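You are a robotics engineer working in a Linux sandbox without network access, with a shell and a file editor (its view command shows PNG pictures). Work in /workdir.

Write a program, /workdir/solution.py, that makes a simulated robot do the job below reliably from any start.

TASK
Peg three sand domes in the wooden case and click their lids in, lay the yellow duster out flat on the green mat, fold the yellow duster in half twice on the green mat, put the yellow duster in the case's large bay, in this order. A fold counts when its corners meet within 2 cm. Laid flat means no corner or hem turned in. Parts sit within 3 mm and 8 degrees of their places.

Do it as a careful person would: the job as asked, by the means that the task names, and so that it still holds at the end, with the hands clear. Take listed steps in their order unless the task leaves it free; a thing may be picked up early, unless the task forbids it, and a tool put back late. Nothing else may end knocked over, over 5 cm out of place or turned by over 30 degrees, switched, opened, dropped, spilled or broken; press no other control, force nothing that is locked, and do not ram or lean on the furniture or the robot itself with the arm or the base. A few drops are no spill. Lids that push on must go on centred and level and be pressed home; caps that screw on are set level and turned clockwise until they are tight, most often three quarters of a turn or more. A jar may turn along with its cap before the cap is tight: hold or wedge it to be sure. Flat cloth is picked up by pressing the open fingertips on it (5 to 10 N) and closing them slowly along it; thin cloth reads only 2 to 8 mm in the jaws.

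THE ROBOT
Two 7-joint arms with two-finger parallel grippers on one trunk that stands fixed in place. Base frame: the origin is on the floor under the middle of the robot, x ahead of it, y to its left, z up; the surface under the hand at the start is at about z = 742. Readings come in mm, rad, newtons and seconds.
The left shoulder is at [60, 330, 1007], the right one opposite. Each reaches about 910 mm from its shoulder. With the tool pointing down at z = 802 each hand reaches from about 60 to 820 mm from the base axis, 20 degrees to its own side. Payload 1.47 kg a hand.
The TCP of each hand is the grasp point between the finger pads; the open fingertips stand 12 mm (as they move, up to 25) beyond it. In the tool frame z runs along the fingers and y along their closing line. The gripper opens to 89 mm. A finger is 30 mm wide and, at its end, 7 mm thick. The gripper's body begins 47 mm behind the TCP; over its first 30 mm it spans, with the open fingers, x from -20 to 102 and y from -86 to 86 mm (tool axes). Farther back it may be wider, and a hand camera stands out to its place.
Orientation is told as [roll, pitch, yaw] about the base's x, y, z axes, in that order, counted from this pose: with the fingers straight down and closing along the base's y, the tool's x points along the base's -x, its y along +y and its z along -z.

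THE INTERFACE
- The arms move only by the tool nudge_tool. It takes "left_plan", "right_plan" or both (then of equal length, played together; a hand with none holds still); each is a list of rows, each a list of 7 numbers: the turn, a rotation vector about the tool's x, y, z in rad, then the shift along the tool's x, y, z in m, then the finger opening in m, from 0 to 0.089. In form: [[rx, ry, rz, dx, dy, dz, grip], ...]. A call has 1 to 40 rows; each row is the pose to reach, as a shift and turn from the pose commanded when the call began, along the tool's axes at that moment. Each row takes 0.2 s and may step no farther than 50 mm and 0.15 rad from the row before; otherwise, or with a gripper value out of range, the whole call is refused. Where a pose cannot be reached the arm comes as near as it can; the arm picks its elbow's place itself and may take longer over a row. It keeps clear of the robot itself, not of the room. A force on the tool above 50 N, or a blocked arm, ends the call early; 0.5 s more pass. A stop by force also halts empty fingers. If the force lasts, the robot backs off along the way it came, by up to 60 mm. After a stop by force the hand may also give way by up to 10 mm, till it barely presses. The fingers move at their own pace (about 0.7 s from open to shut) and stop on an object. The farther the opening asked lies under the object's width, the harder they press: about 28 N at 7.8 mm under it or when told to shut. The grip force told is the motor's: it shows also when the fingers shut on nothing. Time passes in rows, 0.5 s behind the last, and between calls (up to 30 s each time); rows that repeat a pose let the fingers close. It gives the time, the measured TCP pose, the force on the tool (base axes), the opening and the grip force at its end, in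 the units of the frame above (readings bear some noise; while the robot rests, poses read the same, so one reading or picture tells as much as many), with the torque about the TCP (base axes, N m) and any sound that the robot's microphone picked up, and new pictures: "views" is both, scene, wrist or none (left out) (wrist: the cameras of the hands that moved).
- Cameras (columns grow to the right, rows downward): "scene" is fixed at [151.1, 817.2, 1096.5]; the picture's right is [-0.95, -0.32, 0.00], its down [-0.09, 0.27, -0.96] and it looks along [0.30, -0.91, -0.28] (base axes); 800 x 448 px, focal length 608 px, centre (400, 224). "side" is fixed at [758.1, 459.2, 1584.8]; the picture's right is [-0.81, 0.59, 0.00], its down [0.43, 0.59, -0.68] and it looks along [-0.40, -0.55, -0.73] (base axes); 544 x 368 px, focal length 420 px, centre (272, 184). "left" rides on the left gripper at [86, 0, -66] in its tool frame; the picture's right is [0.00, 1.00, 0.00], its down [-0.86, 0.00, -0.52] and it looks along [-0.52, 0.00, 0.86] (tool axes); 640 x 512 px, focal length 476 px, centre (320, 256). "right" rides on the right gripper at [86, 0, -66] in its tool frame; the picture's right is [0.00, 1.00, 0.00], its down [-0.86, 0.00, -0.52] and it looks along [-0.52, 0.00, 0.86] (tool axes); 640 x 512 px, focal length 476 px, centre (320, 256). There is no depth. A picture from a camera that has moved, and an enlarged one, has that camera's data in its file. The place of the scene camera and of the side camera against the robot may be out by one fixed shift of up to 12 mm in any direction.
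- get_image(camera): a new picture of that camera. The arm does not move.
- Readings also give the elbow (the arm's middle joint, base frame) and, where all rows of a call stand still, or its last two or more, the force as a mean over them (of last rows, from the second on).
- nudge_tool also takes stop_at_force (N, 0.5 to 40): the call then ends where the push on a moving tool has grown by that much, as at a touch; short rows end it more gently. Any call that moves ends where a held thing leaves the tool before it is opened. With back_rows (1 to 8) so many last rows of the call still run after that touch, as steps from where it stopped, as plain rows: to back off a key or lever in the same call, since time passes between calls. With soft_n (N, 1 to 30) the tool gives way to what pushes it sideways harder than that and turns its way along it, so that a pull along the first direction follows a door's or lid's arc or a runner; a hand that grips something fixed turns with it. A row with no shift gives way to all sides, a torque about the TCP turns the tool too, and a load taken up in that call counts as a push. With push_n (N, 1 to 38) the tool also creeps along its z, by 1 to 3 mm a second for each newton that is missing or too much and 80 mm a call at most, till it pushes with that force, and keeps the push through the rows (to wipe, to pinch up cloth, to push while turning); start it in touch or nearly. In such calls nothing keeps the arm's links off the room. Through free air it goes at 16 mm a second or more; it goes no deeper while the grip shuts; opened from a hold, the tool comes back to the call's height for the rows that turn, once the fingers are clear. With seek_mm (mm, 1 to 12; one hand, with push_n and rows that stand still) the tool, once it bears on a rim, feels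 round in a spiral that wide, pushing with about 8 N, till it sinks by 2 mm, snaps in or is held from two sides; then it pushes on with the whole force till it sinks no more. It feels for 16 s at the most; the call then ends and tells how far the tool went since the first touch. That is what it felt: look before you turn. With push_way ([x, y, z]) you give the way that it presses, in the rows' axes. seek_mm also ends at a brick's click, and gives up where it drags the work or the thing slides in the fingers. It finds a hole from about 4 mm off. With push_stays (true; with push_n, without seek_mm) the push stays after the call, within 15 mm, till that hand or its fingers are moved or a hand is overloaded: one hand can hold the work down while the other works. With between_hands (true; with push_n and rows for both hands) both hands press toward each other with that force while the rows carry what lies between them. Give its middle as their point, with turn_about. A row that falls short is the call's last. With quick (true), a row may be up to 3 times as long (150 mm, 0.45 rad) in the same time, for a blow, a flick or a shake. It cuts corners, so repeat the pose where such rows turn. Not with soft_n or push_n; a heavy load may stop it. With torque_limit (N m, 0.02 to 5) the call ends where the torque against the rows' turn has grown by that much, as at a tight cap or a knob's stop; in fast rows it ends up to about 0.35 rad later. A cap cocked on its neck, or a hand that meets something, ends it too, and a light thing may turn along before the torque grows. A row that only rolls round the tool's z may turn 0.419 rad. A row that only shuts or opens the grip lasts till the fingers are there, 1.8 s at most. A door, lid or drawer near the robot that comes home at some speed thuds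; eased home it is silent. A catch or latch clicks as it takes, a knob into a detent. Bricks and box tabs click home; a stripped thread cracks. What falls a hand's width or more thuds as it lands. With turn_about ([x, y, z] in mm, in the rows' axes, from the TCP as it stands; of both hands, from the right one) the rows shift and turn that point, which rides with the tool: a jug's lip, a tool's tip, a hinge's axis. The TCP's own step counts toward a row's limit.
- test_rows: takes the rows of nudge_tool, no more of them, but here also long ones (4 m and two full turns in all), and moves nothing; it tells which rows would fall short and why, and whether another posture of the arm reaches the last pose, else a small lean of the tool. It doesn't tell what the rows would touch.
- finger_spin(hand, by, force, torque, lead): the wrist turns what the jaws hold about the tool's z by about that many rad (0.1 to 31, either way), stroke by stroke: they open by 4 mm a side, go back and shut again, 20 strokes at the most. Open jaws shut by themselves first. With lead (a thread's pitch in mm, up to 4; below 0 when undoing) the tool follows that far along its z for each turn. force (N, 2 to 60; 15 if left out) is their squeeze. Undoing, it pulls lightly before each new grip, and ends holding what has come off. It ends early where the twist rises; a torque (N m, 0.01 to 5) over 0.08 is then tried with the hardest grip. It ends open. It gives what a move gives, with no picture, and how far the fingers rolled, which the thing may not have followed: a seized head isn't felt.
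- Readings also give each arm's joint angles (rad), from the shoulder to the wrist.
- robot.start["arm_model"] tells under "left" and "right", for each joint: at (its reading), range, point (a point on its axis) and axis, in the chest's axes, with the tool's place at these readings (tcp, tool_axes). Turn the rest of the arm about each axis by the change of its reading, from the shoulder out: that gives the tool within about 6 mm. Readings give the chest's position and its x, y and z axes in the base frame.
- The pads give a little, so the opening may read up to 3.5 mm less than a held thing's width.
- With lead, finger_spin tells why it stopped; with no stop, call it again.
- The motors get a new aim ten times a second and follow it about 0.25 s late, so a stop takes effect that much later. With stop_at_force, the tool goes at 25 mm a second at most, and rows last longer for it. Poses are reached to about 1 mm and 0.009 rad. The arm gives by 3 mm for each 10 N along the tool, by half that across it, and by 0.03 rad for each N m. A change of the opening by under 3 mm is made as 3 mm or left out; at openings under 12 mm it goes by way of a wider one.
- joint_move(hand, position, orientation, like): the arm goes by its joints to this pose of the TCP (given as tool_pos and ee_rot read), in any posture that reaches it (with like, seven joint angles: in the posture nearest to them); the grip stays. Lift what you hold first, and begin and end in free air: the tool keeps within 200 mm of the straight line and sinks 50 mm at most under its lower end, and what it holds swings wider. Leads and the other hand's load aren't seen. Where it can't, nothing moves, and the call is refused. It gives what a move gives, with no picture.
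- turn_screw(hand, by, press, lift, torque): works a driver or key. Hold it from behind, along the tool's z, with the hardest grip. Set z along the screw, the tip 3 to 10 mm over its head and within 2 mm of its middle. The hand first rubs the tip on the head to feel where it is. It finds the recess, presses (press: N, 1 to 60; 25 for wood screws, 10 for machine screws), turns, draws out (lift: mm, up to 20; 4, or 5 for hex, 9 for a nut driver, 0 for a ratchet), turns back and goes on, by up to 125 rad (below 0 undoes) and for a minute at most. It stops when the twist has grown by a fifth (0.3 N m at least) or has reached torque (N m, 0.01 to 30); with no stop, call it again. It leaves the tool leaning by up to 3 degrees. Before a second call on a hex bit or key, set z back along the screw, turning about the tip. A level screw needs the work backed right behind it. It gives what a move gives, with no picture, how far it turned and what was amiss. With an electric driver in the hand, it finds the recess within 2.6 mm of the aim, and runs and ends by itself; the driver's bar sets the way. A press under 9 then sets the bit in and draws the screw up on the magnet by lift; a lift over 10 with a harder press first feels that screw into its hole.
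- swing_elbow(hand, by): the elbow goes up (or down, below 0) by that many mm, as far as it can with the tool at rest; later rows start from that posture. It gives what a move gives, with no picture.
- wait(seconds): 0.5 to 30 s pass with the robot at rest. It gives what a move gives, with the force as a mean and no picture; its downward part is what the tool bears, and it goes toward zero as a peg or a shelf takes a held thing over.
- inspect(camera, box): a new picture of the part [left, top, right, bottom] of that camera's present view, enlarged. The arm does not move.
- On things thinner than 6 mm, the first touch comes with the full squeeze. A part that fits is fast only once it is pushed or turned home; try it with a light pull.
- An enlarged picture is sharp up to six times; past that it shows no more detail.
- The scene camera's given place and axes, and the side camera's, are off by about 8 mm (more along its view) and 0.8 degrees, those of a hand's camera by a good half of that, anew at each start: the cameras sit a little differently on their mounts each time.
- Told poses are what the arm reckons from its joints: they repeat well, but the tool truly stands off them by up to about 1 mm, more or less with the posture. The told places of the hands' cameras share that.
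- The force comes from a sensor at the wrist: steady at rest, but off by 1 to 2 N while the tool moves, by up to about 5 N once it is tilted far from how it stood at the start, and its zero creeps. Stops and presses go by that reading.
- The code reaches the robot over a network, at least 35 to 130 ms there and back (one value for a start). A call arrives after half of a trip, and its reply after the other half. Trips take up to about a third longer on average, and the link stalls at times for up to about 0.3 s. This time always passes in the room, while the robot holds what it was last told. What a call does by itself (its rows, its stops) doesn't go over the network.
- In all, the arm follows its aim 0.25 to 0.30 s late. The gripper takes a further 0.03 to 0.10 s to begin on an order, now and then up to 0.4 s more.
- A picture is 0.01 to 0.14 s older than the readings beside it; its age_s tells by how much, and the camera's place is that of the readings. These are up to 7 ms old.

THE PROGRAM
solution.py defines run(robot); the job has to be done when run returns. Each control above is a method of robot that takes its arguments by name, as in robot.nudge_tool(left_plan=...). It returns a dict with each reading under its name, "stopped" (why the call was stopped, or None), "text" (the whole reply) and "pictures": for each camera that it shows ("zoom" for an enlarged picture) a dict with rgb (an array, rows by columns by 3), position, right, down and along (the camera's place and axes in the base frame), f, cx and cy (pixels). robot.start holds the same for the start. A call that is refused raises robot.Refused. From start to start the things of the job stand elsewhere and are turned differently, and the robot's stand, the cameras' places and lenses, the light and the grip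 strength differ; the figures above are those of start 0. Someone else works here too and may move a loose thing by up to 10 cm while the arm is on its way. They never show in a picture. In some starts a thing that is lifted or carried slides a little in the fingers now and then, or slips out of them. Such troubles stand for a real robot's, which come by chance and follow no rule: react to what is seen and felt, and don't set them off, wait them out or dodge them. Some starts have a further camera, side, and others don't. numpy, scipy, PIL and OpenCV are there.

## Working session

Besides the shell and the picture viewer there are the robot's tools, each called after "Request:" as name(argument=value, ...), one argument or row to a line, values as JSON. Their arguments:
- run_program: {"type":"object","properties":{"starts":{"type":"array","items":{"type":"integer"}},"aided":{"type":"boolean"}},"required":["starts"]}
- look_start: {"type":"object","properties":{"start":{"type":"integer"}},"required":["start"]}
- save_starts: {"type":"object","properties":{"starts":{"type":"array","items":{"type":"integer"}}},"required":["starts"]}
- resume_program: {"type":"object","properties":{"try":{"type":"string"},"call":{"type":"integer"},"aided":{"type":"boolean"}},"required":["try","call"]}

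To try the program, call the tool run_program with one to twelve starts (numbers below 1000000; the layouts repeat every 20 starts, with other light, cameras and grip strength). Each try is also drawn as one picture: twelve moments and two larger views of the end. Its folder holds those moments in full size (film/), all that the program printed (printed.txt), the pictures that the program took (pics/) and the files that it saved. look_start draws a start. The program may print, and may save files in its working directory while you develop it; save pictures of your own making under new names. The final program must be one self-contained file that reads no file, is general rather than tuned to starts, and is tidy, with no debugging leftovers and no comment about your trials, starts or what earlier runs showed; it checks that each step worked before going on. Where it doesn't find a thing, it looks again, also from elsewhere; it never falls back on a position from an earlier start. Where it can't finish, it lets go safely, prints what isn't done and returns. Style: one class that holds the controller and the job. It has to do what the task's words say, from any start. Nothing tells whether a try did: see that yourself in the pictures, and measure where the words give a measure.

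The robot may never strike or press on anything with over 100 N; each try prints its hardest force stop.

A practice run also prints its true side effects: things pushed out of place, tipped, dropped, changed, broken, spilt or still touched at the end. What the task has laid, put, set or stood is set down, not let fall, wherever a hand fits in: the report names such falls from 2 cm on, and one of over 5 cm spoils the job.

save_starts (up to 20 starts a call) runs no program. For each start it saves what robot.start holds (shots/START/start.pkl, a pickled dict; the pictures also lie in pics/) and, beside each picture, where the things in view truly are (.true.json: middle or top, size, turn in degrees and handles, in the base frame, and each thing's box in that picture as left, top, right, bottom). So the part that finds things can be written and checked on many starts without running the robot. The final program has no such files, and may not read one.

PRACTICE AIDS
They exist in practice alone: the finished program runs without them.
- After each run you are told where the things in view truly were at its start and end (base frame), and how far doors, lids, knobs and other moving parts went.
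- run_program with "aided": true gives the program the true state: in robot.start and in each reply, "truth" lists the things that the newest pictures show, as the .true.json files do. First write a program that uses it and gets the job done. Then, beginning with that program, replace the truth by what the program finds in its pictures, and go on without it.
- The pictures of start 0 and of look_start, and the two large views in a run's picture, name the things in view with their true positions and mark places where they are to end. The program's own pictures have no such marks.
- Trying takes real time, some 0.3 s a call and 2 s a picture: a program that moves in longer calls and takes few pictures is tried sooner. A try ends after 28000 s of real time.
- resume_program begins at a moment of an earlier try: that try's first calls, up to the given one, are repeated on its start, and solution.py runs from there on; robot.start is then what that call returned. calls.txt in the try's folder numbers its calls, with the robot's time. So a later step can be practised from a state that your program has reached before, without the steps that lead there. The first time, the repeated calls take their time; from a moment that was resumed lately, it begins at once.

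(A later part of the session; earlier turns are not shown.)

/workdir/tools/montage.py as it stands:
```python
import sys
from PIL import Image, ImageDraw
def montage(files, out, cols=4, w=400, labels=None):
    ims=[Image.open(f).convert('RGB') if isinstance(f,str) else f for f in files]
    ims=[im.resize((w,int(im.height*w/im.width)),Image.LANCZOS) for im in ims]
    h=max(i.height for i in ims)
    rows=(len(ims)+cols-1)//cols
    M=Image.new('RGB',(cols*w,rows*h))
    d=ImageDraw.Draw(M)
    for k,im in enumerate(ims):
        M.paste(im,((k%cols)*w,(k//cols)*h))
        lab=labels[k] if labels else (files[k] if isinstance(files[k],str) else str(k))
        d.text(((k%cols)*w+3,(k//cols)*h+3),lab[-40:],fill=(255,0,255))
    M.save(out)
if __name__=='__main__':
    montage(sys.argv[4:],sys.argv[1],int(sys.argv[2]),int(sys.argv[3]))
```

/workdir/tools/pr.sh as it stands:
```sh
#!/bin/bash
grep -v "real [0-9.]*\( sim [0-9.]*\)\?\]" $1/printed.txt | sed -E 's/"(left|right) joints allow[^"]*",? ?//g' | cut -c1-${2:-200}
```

```bash
cd /workdir; cat > tools/grid.py <<'EOF'
import sys,glob
sys.path.insert(0,'/workdir/tools')
from montage import montage
from PIL import Image
out,pat,w=sys.argv[1],sys.argv[2],int(sys.argv[3])
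rows=[sorted(glob.glob(d+'/'+pat)) for d in sys.argv[4:]]
n=max(map(len,rows)); files=[];labs=[]
for r in rows:
    files+=r+[Image.new('RGB',(64,40))]*(n-len(r)); labs+=[f.split('runs/')[-1][4:-4] for f in r]+['']*(n-len(r))
montage(files,out,n,w,labs)
EOF
python3 tools/grid.py tmp/a.png 'p*top*.png' 300 runs/006*; for d in runs/006*; do echo == $d; tools/pr.sh $d 250 | grep -E "^(release|round|FLAT|short|unreach|no easy|real|pair|span|Trace)|leant|blocked"; done
```

```text
== runs/006_start0
release open
round 0 heap area 30721 rect [133. 291.] 90 fill 0.796 [([540.0, 73.0], 90), ([315.0, 71.0], 93), ([304.0, 41.0], 5), ([250.0, -57.0], 26), ([535.0, -59.0], 100)]
short right 2.5 0.011 []
short right 2.2 0.019 []
short right 2.0 0.022 []
round 1 single area 48744 rect [247. 367.] 90 fill 0.538 [([682.0, 73.0], 82), ([463.0, 73.0], 105), ([448.0, 73.0], 42), ([361.0, 74.0], 12), ([393.0, -106.0], 97), ([535.0, -101.0], 119), ([607.0, -129.0], 108), ([717.0, -174.0], 66), ([724.0, -29.
short right 2.7 0.002 []
short left 2.8 0.025 []
short right 5.8 0.008 []
span 417.4692490711586
short right 2.4 0.01 []
short right 2.8 0.009 []
round 2 double area 47771 rect [354. 212.] 18 fill 0.636 [([600.0, -425.0], 92), ([299.0, -545.0], 94), ([356.0, -609.0], 105), ([346.0, -628.0], 51), ([357.0, -637.0], 24), ([417.0, -637.0], 65), ([421.0, -637.0], 79), ([452.0, -636.0], 92), ([461.0
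pair [ 673. -554.] [ 356. -609.] -63.65642858074712
unreachable
round 3 heap area 45556 rect [349. 189.] 21 fill 0.691 [([674.0, -553.0], 79), ([601.0, -425.0], 92), ([299.0, -546.0], 93), ([354.0, -610.0], 83), ([353.0, -636.0], 66), ([411.0, -636.0], 91), ([430.0, -636.0], 89), ([448.0, -636.0], 88), ([468.0, -
short right 2.4 0.006 []
short right 3.8 0.004 []
short right 2.0 0.006 []
round 4 single area 75050 rect [538. 325.] 77 fill 0.43 [([690.0, 74.0], 23), ([680.0, 73.0], 76), ([514.0, 72.0], 94), ([511.0, 71.0], 87), ([477.0, 73.0], 101), ([467.0, 65.0], 11), ([452.0, 43.0], 71), ([382.0, 72.0], 6), ([363.0, -58.0], 104), ([
real 265.0365540981293
== runs/006_start1
release open
round 0 heap area 28710 rect [135. 300.] 90 fill 0.709 [([542.0, 75.0], 13), ([524.0, 20.0], 15), ([526.0, 75.0], 94), ([366.0, 75.0], 134), ([346.0, 76.0], 119), ([313.0, 71.0], 85), ([306.0, 39.0], 8), ([242.0, -58.0], 26), ([536.0, -58.0], 98)]
short right 19.7 0.023 []
short right 3.0 0.007 []
round 1 single area 27134 rect [128. 286.] 90 fill 0.739 [([540.0, 73.0], 2), ([517.0, -3.0], 5), ([517.0, -8.0], 18), ([526.0, 22.0], 10), ([527.0, 73.0], 95), ([348.0, 74.0], 128), ([316.0, 73.0], 59), ([257.0, -54.0], 17), ([538.0, -54.0], 100)]
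short right 3.4 0.008 ['stops so far: 1, the hardest at 50 N']
short left 2.0 0.005 ['stops so far: 1, the hardest at 50 N']
round 2 heap area 27992 rect [300. 129.] 1 fill 0.723 [([546.0, 76.0], 7), ([527.0, -22.0], 3), ([534.0, 27.0], 47), ([536.0, 74.0], 90), ([345.0, 76.0], 121), ([321.0, 74.0], 38), ([253.0, -54.0], 16), ([548.0, -47.0], 100)]
short right 3.0 0.018 ['stops so far: 1, the hardest at 50 N']
short right 6.4 0.019 ['stops so far: 1, the hardest at 50 N']
round 3 single area 33266 rect [230. 229.] 31 fill 0.633 [([598.0, -146.0], 3), ([557.0, -160.0], 32), ([524.0, -56.0], 67), ([513.0, -48.0], 81), ([490.0, -9.0], 114), ([462.0, 17.0], 24), ([446.0, 11.0], 36), ([434.0, 3.0], 17), ([407.0, -14.0], 40
short left 18.1 0.014 ['stops so far: 1, the hardest at 50 N']
round 4 heap area 32360 rect [211. 216.] 29 fill 0.71 [([529.0, -62.0], 93), ([511.0, -57.0], 63), ([495.0, -22.0], 134), ([471.0, 10.0], 53), ([451.0, 6.0], 45), ([439.0, -10.0], 33), ([415.0, -20.0], 21), ([395.0, -29.0], 114), ([373.0, -41.0], 65)
real 107.03908967971802
== runs/006_start11
release open
round 0 heap area 32286 rect [133. 317.] 90 fill 0.766 [([704.0, 228.0], 92), ([466.0, 229.0], 91), ([392.0, 138.0], 13), ([393.0, 98.0], 100), ([701.0, 103.0], 107)]
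short right 3.1 0.007 []
short right 2.0 0.007 []
short right 3.3 0.015 []
round 1 single area 79804 rect [366. 392.] 0 fill 0.555 [([675.0, -69.0], 126), ([675.0, 162.0], 95), ([395.0, 162.0], 18), ([364.0, 121.0], 12), ([360.0, -73.0], 99), ([504.0, -127.0], 114), ([724.0, -216.0], 102)]
short right 3.2 0.002 []
short left 7.7 0.009 []
short right 2.7 0.005 []
round 2 heap area 80123 rect [406. 375.] 88 fill 0.526 [([670.0, -62.0], 99), ([679.0, 174.0], 94), ([376.0, 182.0], 2), ([365.0, 120.0], 10), ([358.0, -52.0], 99), ([504.0, -126.0], 111), ([691.0, -230.0], 126), ([725.0, -217.0], 95)]
short right 6.3 0.01 []
short right 3.5 0.006 []
short right 3.9 0.004 []
round 3 single area 83334 rect [418. 317.] 88 fill 0.63 [([679.0, 174.0], 94), ([375.0, 183.0], 4), ([399.0, 49.0], 120), ([366.0, 121.0], 14), ([357.0, -44.0], 131), ([378.0, -217.0], 92), ([487.0, -225.0], 127), ([669.0, -63.0], 98)]
short left 2.4 0.002 ['stops so far: 1, the hardest at 50 N']
short right 3.0 0.009 ['stops so far: 1, the hardest at 50 N']
round 4 heap area 82198 rect [416. 317.] 88 fill 0.623 [([680.0, 173.0], 95), ([375.0, 182.0], 6), ([362.0, 119.0], 12), ([356.0, -47.0], 115), ([376.0, -216.0], 96), ([493.0, -232.0], 83), ([670.0, -62.0], 97)]
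real 301.49199867248535
== runs/006_start14
release press
round 0 heap area 20943 rect [131. 271.] 57 fill 0.591 [([579.0, -113.0], 134), ([549.0, -86.0], 125), ([387.0, -120.0], 94), ([574.0, -256.0], 99), ([628.0, -241.0], 89)]
short right 3.7 0.002 ['hardest press of base, trunk or arm so far: 56 N', 'stops so far: 2']
short right 3.7 0.003 ['hardest press of base, trunk or arm so far: 56 N', 'stops so far: 2']
short right 3.3 0.003 ['hardest press of base, trunk or arm so far: 56 N', 'stops so far: 2']
round 1 single area 32849 rect [337. 164.] 75 fill 0.595 [([475.0, -161.0], 104), ([415.0, 61.0], 91), ([303.0, -256.0], 94), ([376.0, -268.0], 103), ([456.0, -207.0], 112)]
round 2 heap area 32799 rect [336. 164.] 75 fill 0.596 [([474.0, -161.0], 105), ([412.0, 63.0], 92), ([301.0, -254.0], 95), ([378.0, -267.0], 102), ([454.0, -208.0], 114)]
short right 3.6 0.005 ['hardest press of base, trunk or arm so far: 56 N', 'stops so far: 5']
round 3 single area 36152 rect [385. 157.] 65 fill 0.597 [([438.0, 63.0], 77), ([261.0, -279.0], 59), ([469.0, -162.0], 135)]
round 4 heap area 36213 rect [386. 157.] 64 fill 0.599 [([440.0, 63.0], 77), ([260.0, -277.0], 60)]
real 219.1590006351471
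== runs/006_start16
release open
round 0 heap area 25160 rect [211. 170.] 42 fill 0.701 [([571.0, -170.0], 130), ([459.0, -275.0], 60), ([547.0, -332.0], 132), ([622.0, -332.0], 118), ([594.0, -208.0], 63), ([639.0, -326.0], 46), ([717.0, -257.0], 102)]
short right 3.1 0.004 ['stops so far: 3']
round 1 single area 23546 rect [135. 289.] 5 fill 0.604 [([467.0, 31.0], 102), ([430.0, 21.0], 70), ([405.0, -197.0], 106), ([442.0, -239.0], 96), ([534.0, -249.0], 99)]
short left 4.2 0.002 ['stops so far: 4']
short left 2.5 0.005 ['stops so far: 4']
short right 4.1 0.005 ['stops so far: 4']
span 417.0
short right 2.1 0.006 ['stops so far: 4']
round 2 double area 28968 rect [155. 317.] 76 fill 0.588 [([373.0, -338.0], 95), ([317.0, -455.0], 107), ([651.0, -424.0], 49)]
pair [ 317. -455.] [ 651. -424.] -168.8813747320507
unreachable
round 3 heap area 28973 rect [156. 318.] 76 fill 0.585 [([374.0, -338.0], 93), ([318.0, -456.0], 107), ([649.0, -427.0], 50)]
short right 2.4 0.006 ['stops so far: 4']
short right 3.5 0.002 ['stops so far: 4']
round 4 single area 34468 rect [164. 357.] 1 fill 0.59 [([458.0, -167.0], 60), ([439.0, -22.0], 35), ([407.0, 25.0], 100), ([301.0, -191.0], 115), ([439.0, -331.0], 93), ([465.0, -299.0], 133)]
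real 305.91158962249756
== runs/006_start17
release press
round 0 heap area 21145 rect [152. 190.] 73 fill 0.732 [([724.0, -217.0], 108), ([539.0, -312.0], 90), ([720.0, -351.0], 121)]
short right 2.1 0.008 []
short right 4.6 0.006 []
short right 2.2 0.011 []
round 1 single area 33806 rect [170. 300.] 0 fill 0.664 [([465.0, -98.0], 118), ([429.0, -100.0], 99), ([379.0, -331.0], 110), ([502.0, -395.0], 96)]
short left 4.3 0.003 []
short left 4.8 0.004 []
short right 3.6 0.003 []
span 321.2905815764449
short right 2.2 0.002 []
short right 3.9 0.009 []
round 2 double area 65588 rect [267. 333.] 40 fill 0.738 [([664.0, -114.0], 125), ([567.0, -94.0], 112), ([415.0, -230.0], 96), ([631.0, -463.0], 122)]
pair [ 415. -230.] [ 631. -463.] -49.897558345742326
short right 2.2 0.007 []
short left 4.1 0.004 []
short right 4.5 0.004 []
short left 2.5 0.006 []
round 3 heap area 65293 rect [272. 327.] 41 fill 0.736 [([661.0, -113.0], 127), ([568.0, -97.0], 116), ([419.0, -246.0], 66), ([614.0, -461.0], 117)]
short right 3.8 0.004 []
round 4 single area 38160 rect [441. 307.] 90 fill 0.282 [([344.0, -70.0], 20), ([424.0, -159.0], 134), ([409.0, -414.0], 125), ([532.0, -503.0], 98), ([569.0, -453.0], 124), ([526.0, -246.0], 118), ([648.0, -65.0], 17)]
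real 292.56764006614685
== runs/006_start3
release open
round 0 heap area 28934 rect [139. 310.] 90 fill 0.671 [([550.0, 174.0], 10), ([521.0, 57.0], 7), ([532.0, 59.0], 41), ([541.0, 98.0], 11), ([537.0, 175.0], 85), ([380.0, 174.0], 95), ([373.0, 175.0], 98), ([342.0, 175.0], 102), ([335.0, 135.0], 11),
short right 4.7 0.017 []
short right 3.7 0.01 []
short right 3.8 0.016 []
short right 2.6 0.01 []
round 1 single area 48058 rect [349. 345.] 0 fill 0.399 [([695.0, 171.0], 11), ([685.0, 54.0], 9), ([692.0, 98.0], 4), ([679.0, 171.0], 66), ([508.0, 170.0], 73), ([469.0, 165.0], 81), ([468.0, 153.0], 63), ([456.0, 165.0], 27), ([379.0, 171.0], 12),
short left 3.2 0.005 []
short right 3.3 0.005 []
short right 2.7 0.003 ['stops so far: 1, the hardest at 50 N']
short left 2.3 0.003 ['stops so far: 1, the hardest at 50 N']
round 2 heap area 46836 rect [347. 345.] 90 fill 0.391 [([702.0, 174.0], 9), ([700.0, 56.0], 123), ([686.0, 56.0], 13), ([689.0, 104.0], 16), ([683.0, 174.0], 78), ([478.0, 174.0], 81), ([471.0, 106.0], 132), ([385.0, 175.0], 10), ([407.0, -3.0], 95)
short right 3.3 0.005 ['stops so far: 1, the hardest at 50 N']
short right 8.0 0.008 ['stops so far: 1, the hardest at 50 N']
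round 3 single area 52803 rect [349. 383.] 90 fill 0.395 [([726.0, 37.0], 107), ([665.0, 172.0], 13), ([646.0, 37.0], 26), ([653.0, 86.0], 18), ([644.0, 172.0], 87), ([439.0, 172.0], 104), ([433.0, 155.0], 114), ([425.0, 172.0], 10), ([344.0, 172.0],
short right 3.7 0.003 ['stops so far: 1, the hardest at 50 N']
span 417.01620199915595
short left 4.0 0.012 ['stops so far: 1, the hardest at 50 N']
short left 2.9 0.014 ['stops so far: 1, the hardest at 50 N']
short right 2.4 0.007 ['stops so far: 1, the hardest at 50 N']
short left 2.8 0.002 ['stops so far: 1, the hardest at 50 N']
round 4 double area 36795 rect [186. 338.] 75 fill 0.585 [([622.0, -320.0], 104), ([341.0, -434.0], 86), ([626.0, -509.0], 94), ([685.0, -424.0], 109)]
real 229.9826419353485
== runs/006_start6
release press
round 0 heap area 29418 rect [135. 277.] 90 fill 0.783 [([583.0, 20.0], 25), ([577.0, -30.0], 126), ([578.0, -14.0], 113), ([578.0, -2.0], 119), ([579.0, 19.0], 85), ([356.0, 21.0], 52), ([315.0, -109.0], 29), ([586.0, -113.0], 99)]
short right 2.1 0.006 []
round 1 single area 34628 rect [187. 311.] 90 fill 0.594 [([692.0, 24.0], 77), ([474.0, 24.0], 85), ([485.0, -64.0], 47), ([511.0, -58.0], 125), ([514.0, -69.0], 84), ([484.0, -80.0], 25), ([493.0, -102.0], 84), ([507.0, -104.0], 28), ([547.0, -136.0
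short left 3.5 0.008 []
short right 2.7 0.004 []
short left 15.6 0.013 []
short right 18.2 0.013 []
short right 3.4 0.002 []
round 2 heap area 36019 rect [311. 193.] 1 fill 0.599 [([691.0, 27.0], 33), ([678.0, 27.0], 83), ([457.0, 26.0], 91), ([464.0, -105.0], 2), ([483.0, -60.0], 51), ([512.0, -61.0], 123), ([518.0, -73.0], 98), ([509.0, -103.0], 37), ([553.0, -140.0], 12
short right 5.1 0.019 []
round 3 single area 57765 rect [341. 412.] 4 fill 0.411 [([566.0, 23.0], 10), ([451.0, -174.0], 3), ([530.0, -104.0], 62), ([553.0, -151.0], 93), ([531.0, -159.0], 20), ([538.0, -192.0], 81), ([531.0, -218.0], 82), ([560.0, -249.0], 115), ([564.0, -2
short right 2.0 0.005 []
short left 4.3 0.023 []
short right 5.0 0.006 []
short left 6.7 0.025 []
short right 2.0 0.005 []
round 4 heap area 54032 rect [372. 315.] 90 fill 0.461 [([711.0, -79.0], 91), ([699.0, -71.0], 85), ([618.0, -12.0], 71), ([611.0, -10.0], 20), ([569.0, -59.0], 129), ([552.0, -96.0], 72), ([552.0, -118.0], 32), ([556.0, -151.0], 67), ([547.0, -161.0
real 177.7674858570099
```

View /workdir/tmp/a.png

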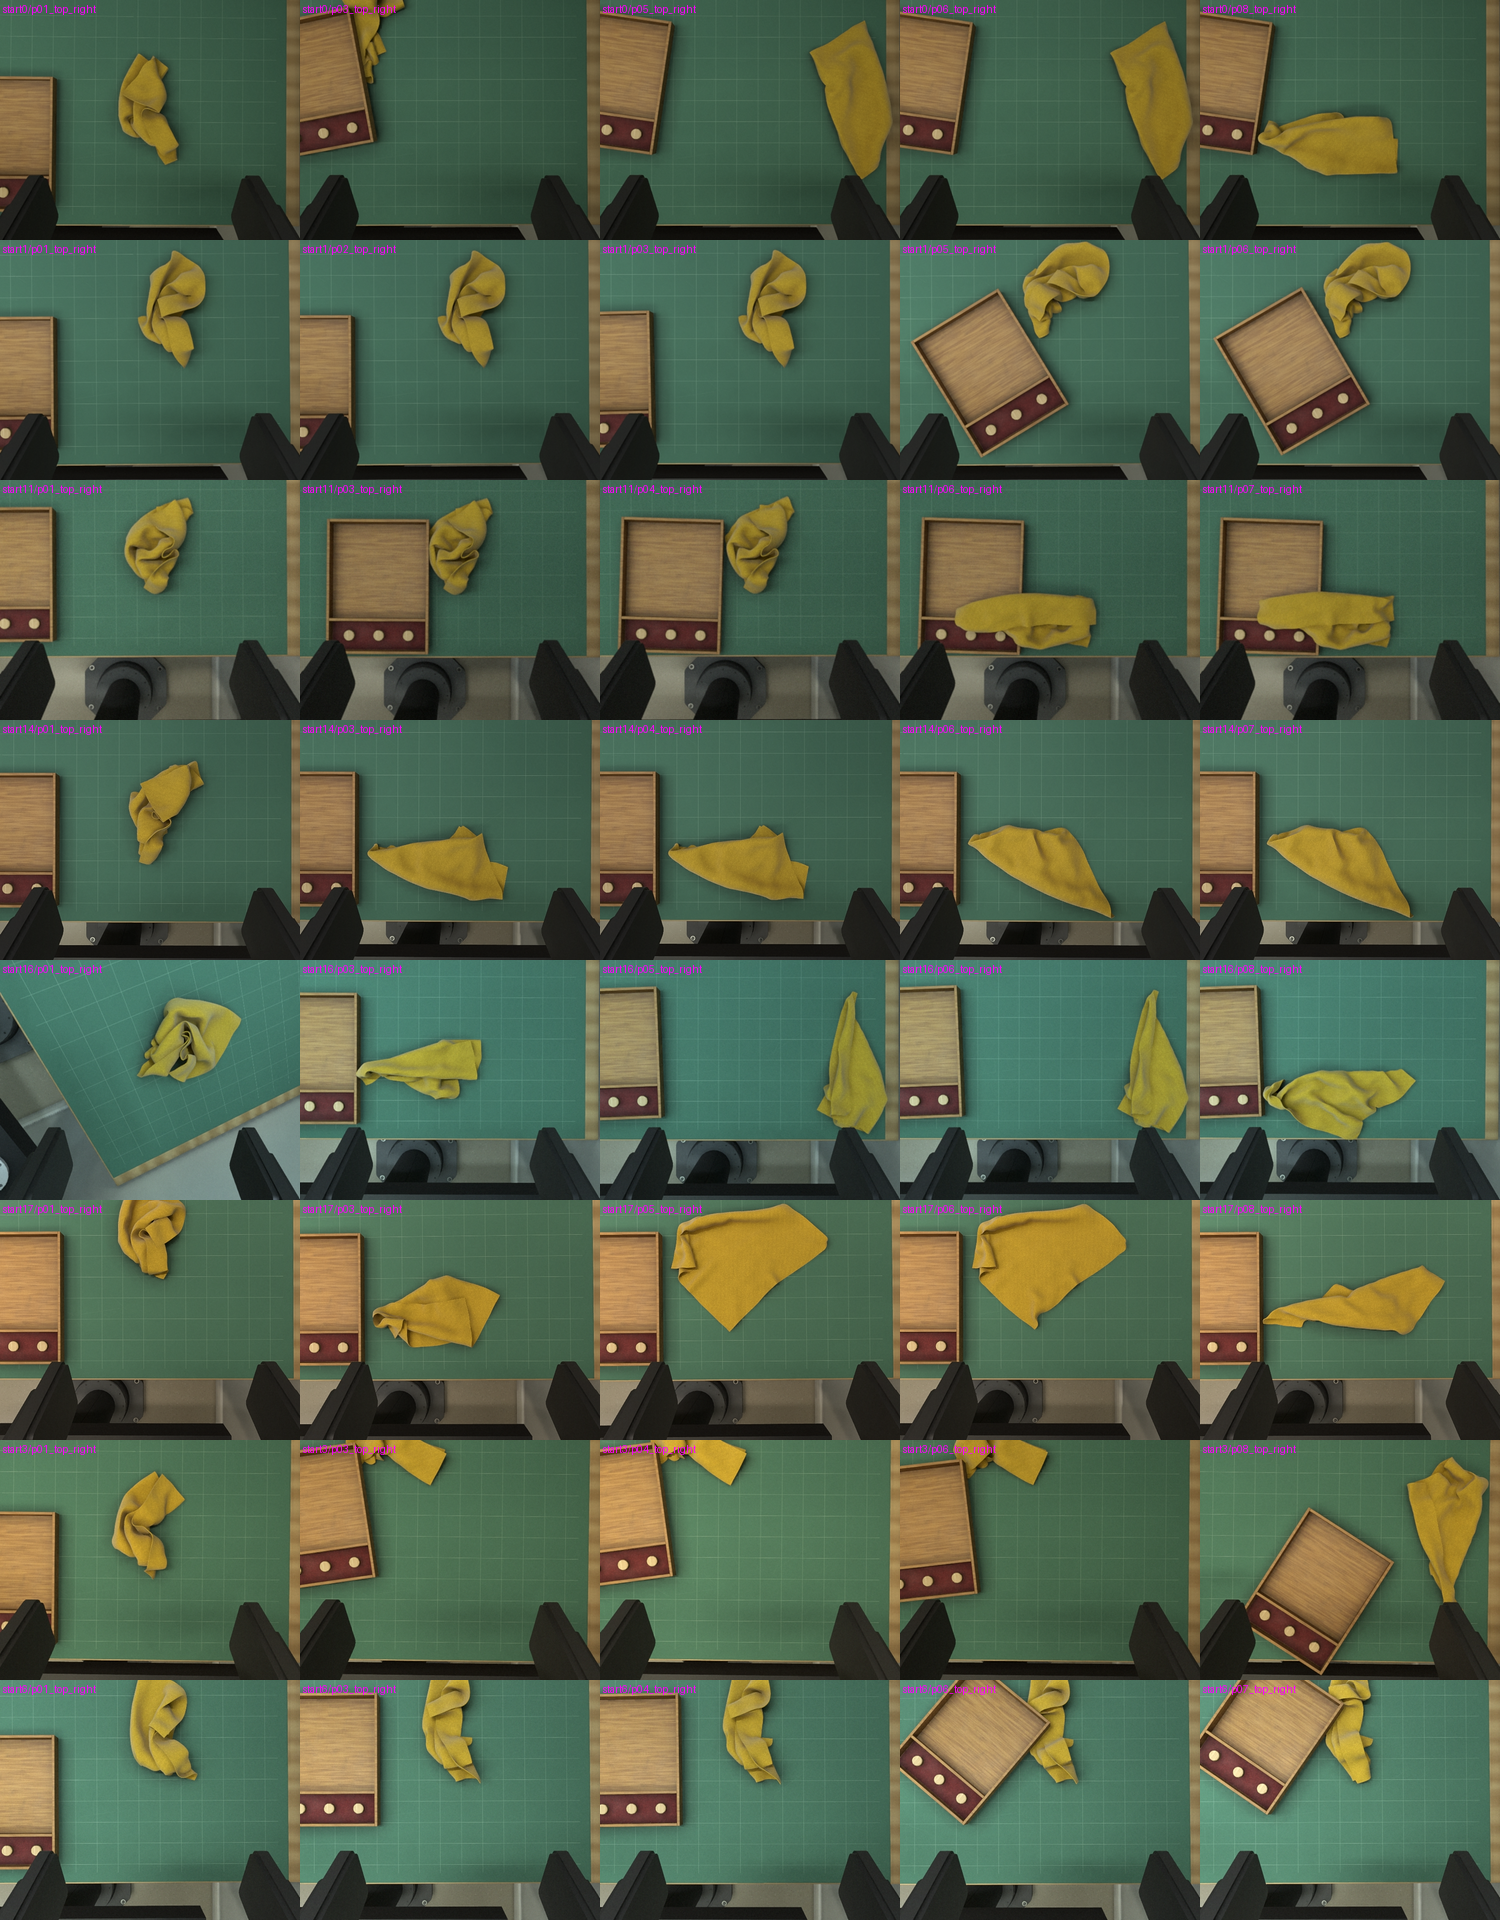

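```bash
cd /workdir; ls; wc -l *.py; cat base.py
```

```text
base.py
cloth1.py
exp1.py
exp2.py
exp3.py
exp4.py
exp5.py
pics
runs
shots
solution.py
start0
tmp
tools
  161 base.py
  187 cloth1.py
   26 exp1.py
   27 exp2.py
   47 exp3.py
   80 exp4.py
    8 exp5.py
  356 solution.py
  892 total
import numpy as np, cv2, json, time
from scipy.spatial.transform import Rotation as Rot
from PIL import Image

DOWN = np.diag([-1.0, 1.0, -1.0])
HANDS = ('left', 'right')
SH = {'left': np.array([60., 330, 1007]), 'right': np.array([60., -330, 1007])}
TABLE = 742.0
CAM = np.array([86., 0, -66]); CAMTILT = 0.544

def rotm(rpy):
    return Rot.from_euler('xyz', rpy).as_matrix() @ DOWN
def unit(v):
    v = np.asarray(v, float); return v / np.linalg.norm(v)
def wrap(a): return (a + np.pi) % (2 * np.pi) - np.pi
def head(a): return np.array([np.cos(a), np.sin(a)])
def orient(o):
    """o = (yaw, lean x, lean y): the fingers point towards (lean x, lean y) by its length in rad."""
    return Rot.from_rotvec([o[2], -o[1], 0]).as_matrix() @ Rot.from_rotvec([0, 0, o[0]]).as_matrix() @ DOWN
def unorient(R, near):
    z = R[:, 2]; a = np.arccos(np.clip(-z[2], -1, 1)); n = np.hypot(z[0], z[1])
    l = z[:2] * (a / n if n > 1e-9 else 1.0)
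    Q = Rot.from_rotvec([l[1], -l[0], 0]).as_matrix().T @ R
    yaw = np.arctan2(-Q[1, 0], -Q[0, 0])
    return np.array([near + wrap(yaw - near), l[0], l[1]])
def project(pic, P):
    d = np.asarray(P, float) - pic['position']
    z = d @ pic['along']
    return np.stack([pic['cx'] + pic['f'] * (d @ pic['right']) / z, pic['cy'] + pic['f'] * (d @ pic['down']) / z], -1)
def rays(pic, uv):
    uv = np.asarray(uv, float)
    return pic['along'] + ((uv[..., :1] - pic['cx']) * pic['right'] + (uv[..., 1:] - pic['cy']) * pic['down']) / pic['f']
def on_plane(pic, uv, z):
    d = rays(pic, uv)
    return pic['position'] + d * (z - pic['position'][2]) / d[..., 2:]
def yellow(rgb):
    hsv = cv2.cvtColor(cv2.GaussianBlur(np.asarray(rgb), (0, 0), 0.8), cv2.COLOR_RGB2HSV)
    return ((hsv[..., 0] >= 17) & (hsv[..., 0] <= 40) & (hsv[..., 1] > 110) & (hsv[..., 2] > 25)).astype(np.uint8)

class Base:
    def __init__(self, robot):
        self.r = robot
        self.last = robot.start
        self.truth = robot.start.get('truth')
        self.p = {}; self.o = {}; self.g = {}
        for h in HANDS:
            self.o[h] = np.array([self.mid_yaw(h, self.pos(h)) + self.last[h + '_joint angles'][6] * (1 if h == 'left' else -1), 0, 0])
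            self.sync(h)
            self.g[h] = min(89.0, self.last[h + '_width'])
            if self.last[h + '_finger_force'] > 3: self.g[h] = 0.0
        self.n = 0; self.t0 = time.time(); self.verbose = True
    def mid_yaw(self, h, p):
        d = np.asarray(p)[:2] - SH[h][:2]
        return np.arctan2(d[1], d[0]) + (np.pi if h == 'left' else -np.pi)
    def best_yaw(self, h, p, yaw, period=np.pi):
        m = self.mid_yaw(h, p)
        return m + (yaw - m + period / 2) % period - period / 2
    def stretch_of(self, h, p, o):
        z = orient(o)[:, 2]
        w = np.asarray(p) - 247 * z - SH[h]
        a = w @ z
        return np.hypot(a, np.linalg.norm(w - a * z) - 76)
    def lean(self, h, p, yaw, along=None, limit=615):
        d = unit(np.asarray(p)[:2] - SH[h][:2])
        if along is not None: d = along * np.sign(along @ d)
        for a in np.arange(0, 1.3, 0.03):
            o = np.array([yaw, *(a * d)])
            if self.stretch_of(h, p, o) < limit: break
        return o
    def pos(self, h): return np.array(self.last[h + '_tool_pos'], float)
    def sync(self, h):
        self.p[h] = self.pos(h)
        self.o[h] = unorient(rotm(self.last[h + '_ee_rot']), self.o[h][0])
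    def play(self, ways, step=45.0, turn=0.14, hold=0, gstep=100, **kw):
        if kw.get('quick'): step, turn = 100.0, 0.35
        n = len(next(iter(ways.values())))
        cur = {h: (self.p[h], self.o[h], self.g[h]) for h in ways}
        poses = {h: [] for h in ways}
        for i in range(n):
            k = 1; nxt = {}
            for h in ways:
                p, o, g = [c if w is None else np.array(w, float) for c, w in zip(cur[h], ways[h][i])]
                nxt[h] = (p, o, g); do = o - cur[h][1]
                ang = 8 * max(np.linalg.norm(Rot.from_matrix(orient(cur[h][1] + do * j / 8).T @ orient(cur[h][1] + do * (j + 1) / 8)).as_rotvec()) for j in range(8))
                k = max(k, int(np.ceil(max(np.linalg.norm(p - cur[h][0]) / step, ang / turn, abs(g - cur[h][2]) / gstep) - 1e-6)))
            for h in ways:
                (p, o, g), (p0, o0, g0) = nxt[h], cur[h]
                for j in range(1, k + 1):
                    s = j / k
                    poses[h].append((p0 + (p - p0) * s, o0 + (o - o0) * s, float(g if gstep >= 100 else g0 + (g - g0) * s)))
                cur[h] = nxt[h]
        for h in ways: poses[h] += [poses[h][-1]] * hold
        total = len(poses[h])
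        for a in range(0, total, 40):
            args = {}
            for h in ways:
                p0, R0 = self.p[h], orient(self.o[h])
                args[h + '_plan'] = [[float(x) for x in (*Rot.from_matrix(R0.T @ orient(o)).as_rotvec(), *(R0.T @ (p - p0) / 1000), g / 1000)] for p, o, g in poses[h][a:a + 40]]
            t0, s0 = time.time(), self.last['t']
            self.last = self.r.nudge_tool(**args, **kw)
            if self.verbose: print('   [call real %.1f sim %.1f]' % (time.time() - t0, self.last['t'] - s0))
            for h in ways:
                self.p[h], self.o[h], self.g[h] = poses[h][a:a + 40][-1]
                err = np.linalg.norm(self.p[h] - self.pos(h))
                ang = np.linalg.norm(Rot.from_matrix(orient(self.o[h]).T @ rotm(self.last[h + '_ee_rot'])).as_rotvec())
                if self.last['stopped'] or 'push_n' in kw or err > 2.0 or ang > 0.02:
                    if not self.last['stopped'] and 'push_n' not in kw: print('short', h, round(err,1), round(ang,3), self.notes())
                    self.sync(h)
            if self.last['stopped']:
                break
        return self.last
    def notes(self):
        return [l[:200] for l in self.last['text'].split('\n') if not l.startswith(('left_', 'right_', 'chest', 't:', 'truth'))]
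    def move(self, h, p=None, o=None, g=None, **kw):
        return self.play({h: [(p, o, g)]}, **kw)
    def by(self, h, d, o=None, g=None, **kw):
        return self.play({h: [(self.p[h] + np.array(d, float), o, g)]}, **kw)
    def save(self, pic, name):
        Image.fromarray(np.asarray(pic['rgb'])).save(name + '.png')
        d = {k: np.asarray(v).tolist() for k, v in pic.items() if k != 'rgb'}; d['truth'] = self.truth
        json.dump(d, open(name + '.json', 'w'))
    def snap(self, cam, name=None):
        t0 = time.time()
        r = self.r.get_image(camera=cam)
        if self.verbose: print('   [pic real %.1f]' % (time.time() - t0))
        if 'truth' in r: self.truth = r['truth']
        pic = r['pictures'][cam]
        if name:
            self.n += 1
            self.save(pic, 'p%02d_%s_%s' % (self.n, name, cam))
        return pic
    def thing(self, name):
        return [t for t in self.truth if t['name'] == name][0]
    def corners(self):
        d = self.thing('yellow duster'); print('  corners', d['own_corners'], d['lies_open'], d['top_z'])
        return np.array(d['own_corners'])
    def say(self, h, tag=''):
        L = self.last
        print(tag, 't', L['t'], h, L[h + '_tool_pos'], np.round(self.o[h], 2), 'F', L[h + '_wrist_force'], 'w', L[h + '_width'], 'ff', L[h + '_finger_force'], 'j', np.round(L[h + '_joint angles'], 1), self.notes())
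    def view_pose(self, h, xy, height, yaw=None):
        if yaw is None: yaw = self.mid_yaw(h, xy)
        o = np.array([yaw, *(-CAMTILT * head(yaw))])
        return np.array([xy[0], xy[1], TABLE + height]) - orient(o) @ CAM, o
    def outline(self, pic, z=745):
        m = yellow(pic['rgb'])
        cs, _ = cv2.findContours(m, cv2.RETR_EXTERNAL, cv2.CHAIN_APPROX_NONE)
        c = max(cs, key=cv2.contourArea)[:, 0]
        return on_plane(pic, c, z)[:, :2]
    def tip(self, g):
        return np.interp(g, [0, 20, 40, 60, 75, 89], [25, 24.7, 23.3, 20, 16.5, 12])
    def pinch(self, h, xy, ridge, top=10, g=36, force=7):
        yaw = self.best_yaw(h, xy, ridge)
        o = self.lean(h, [*xy, 770], yaw, head(yaw), 630)
        z = orient(o)[:, 2]; a = np.hypot(o[1], o[2])
        low = self.tip(g) * np.cos(a) + 15 * np.sin(a)
        P = np.array([xy[0], xy[1], TABLE + low]) - np.array([z[0], z[1], 0]) * 10
        self.play({h: [(P + [0, 0, top + 50], o, g)]}, quick=True)
        self.move(h, P + [0, 0, 8], step=30)
        self.move(h, push_n=force, hold=3); self.say(h, 'press')
        self.move(h, g=0, gstep=5, hold=2, push_n=force); self.say(h, 'pinch')
        self.by(h, [0, 0, 25], step=10); self.say(h, 'lifted')
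```

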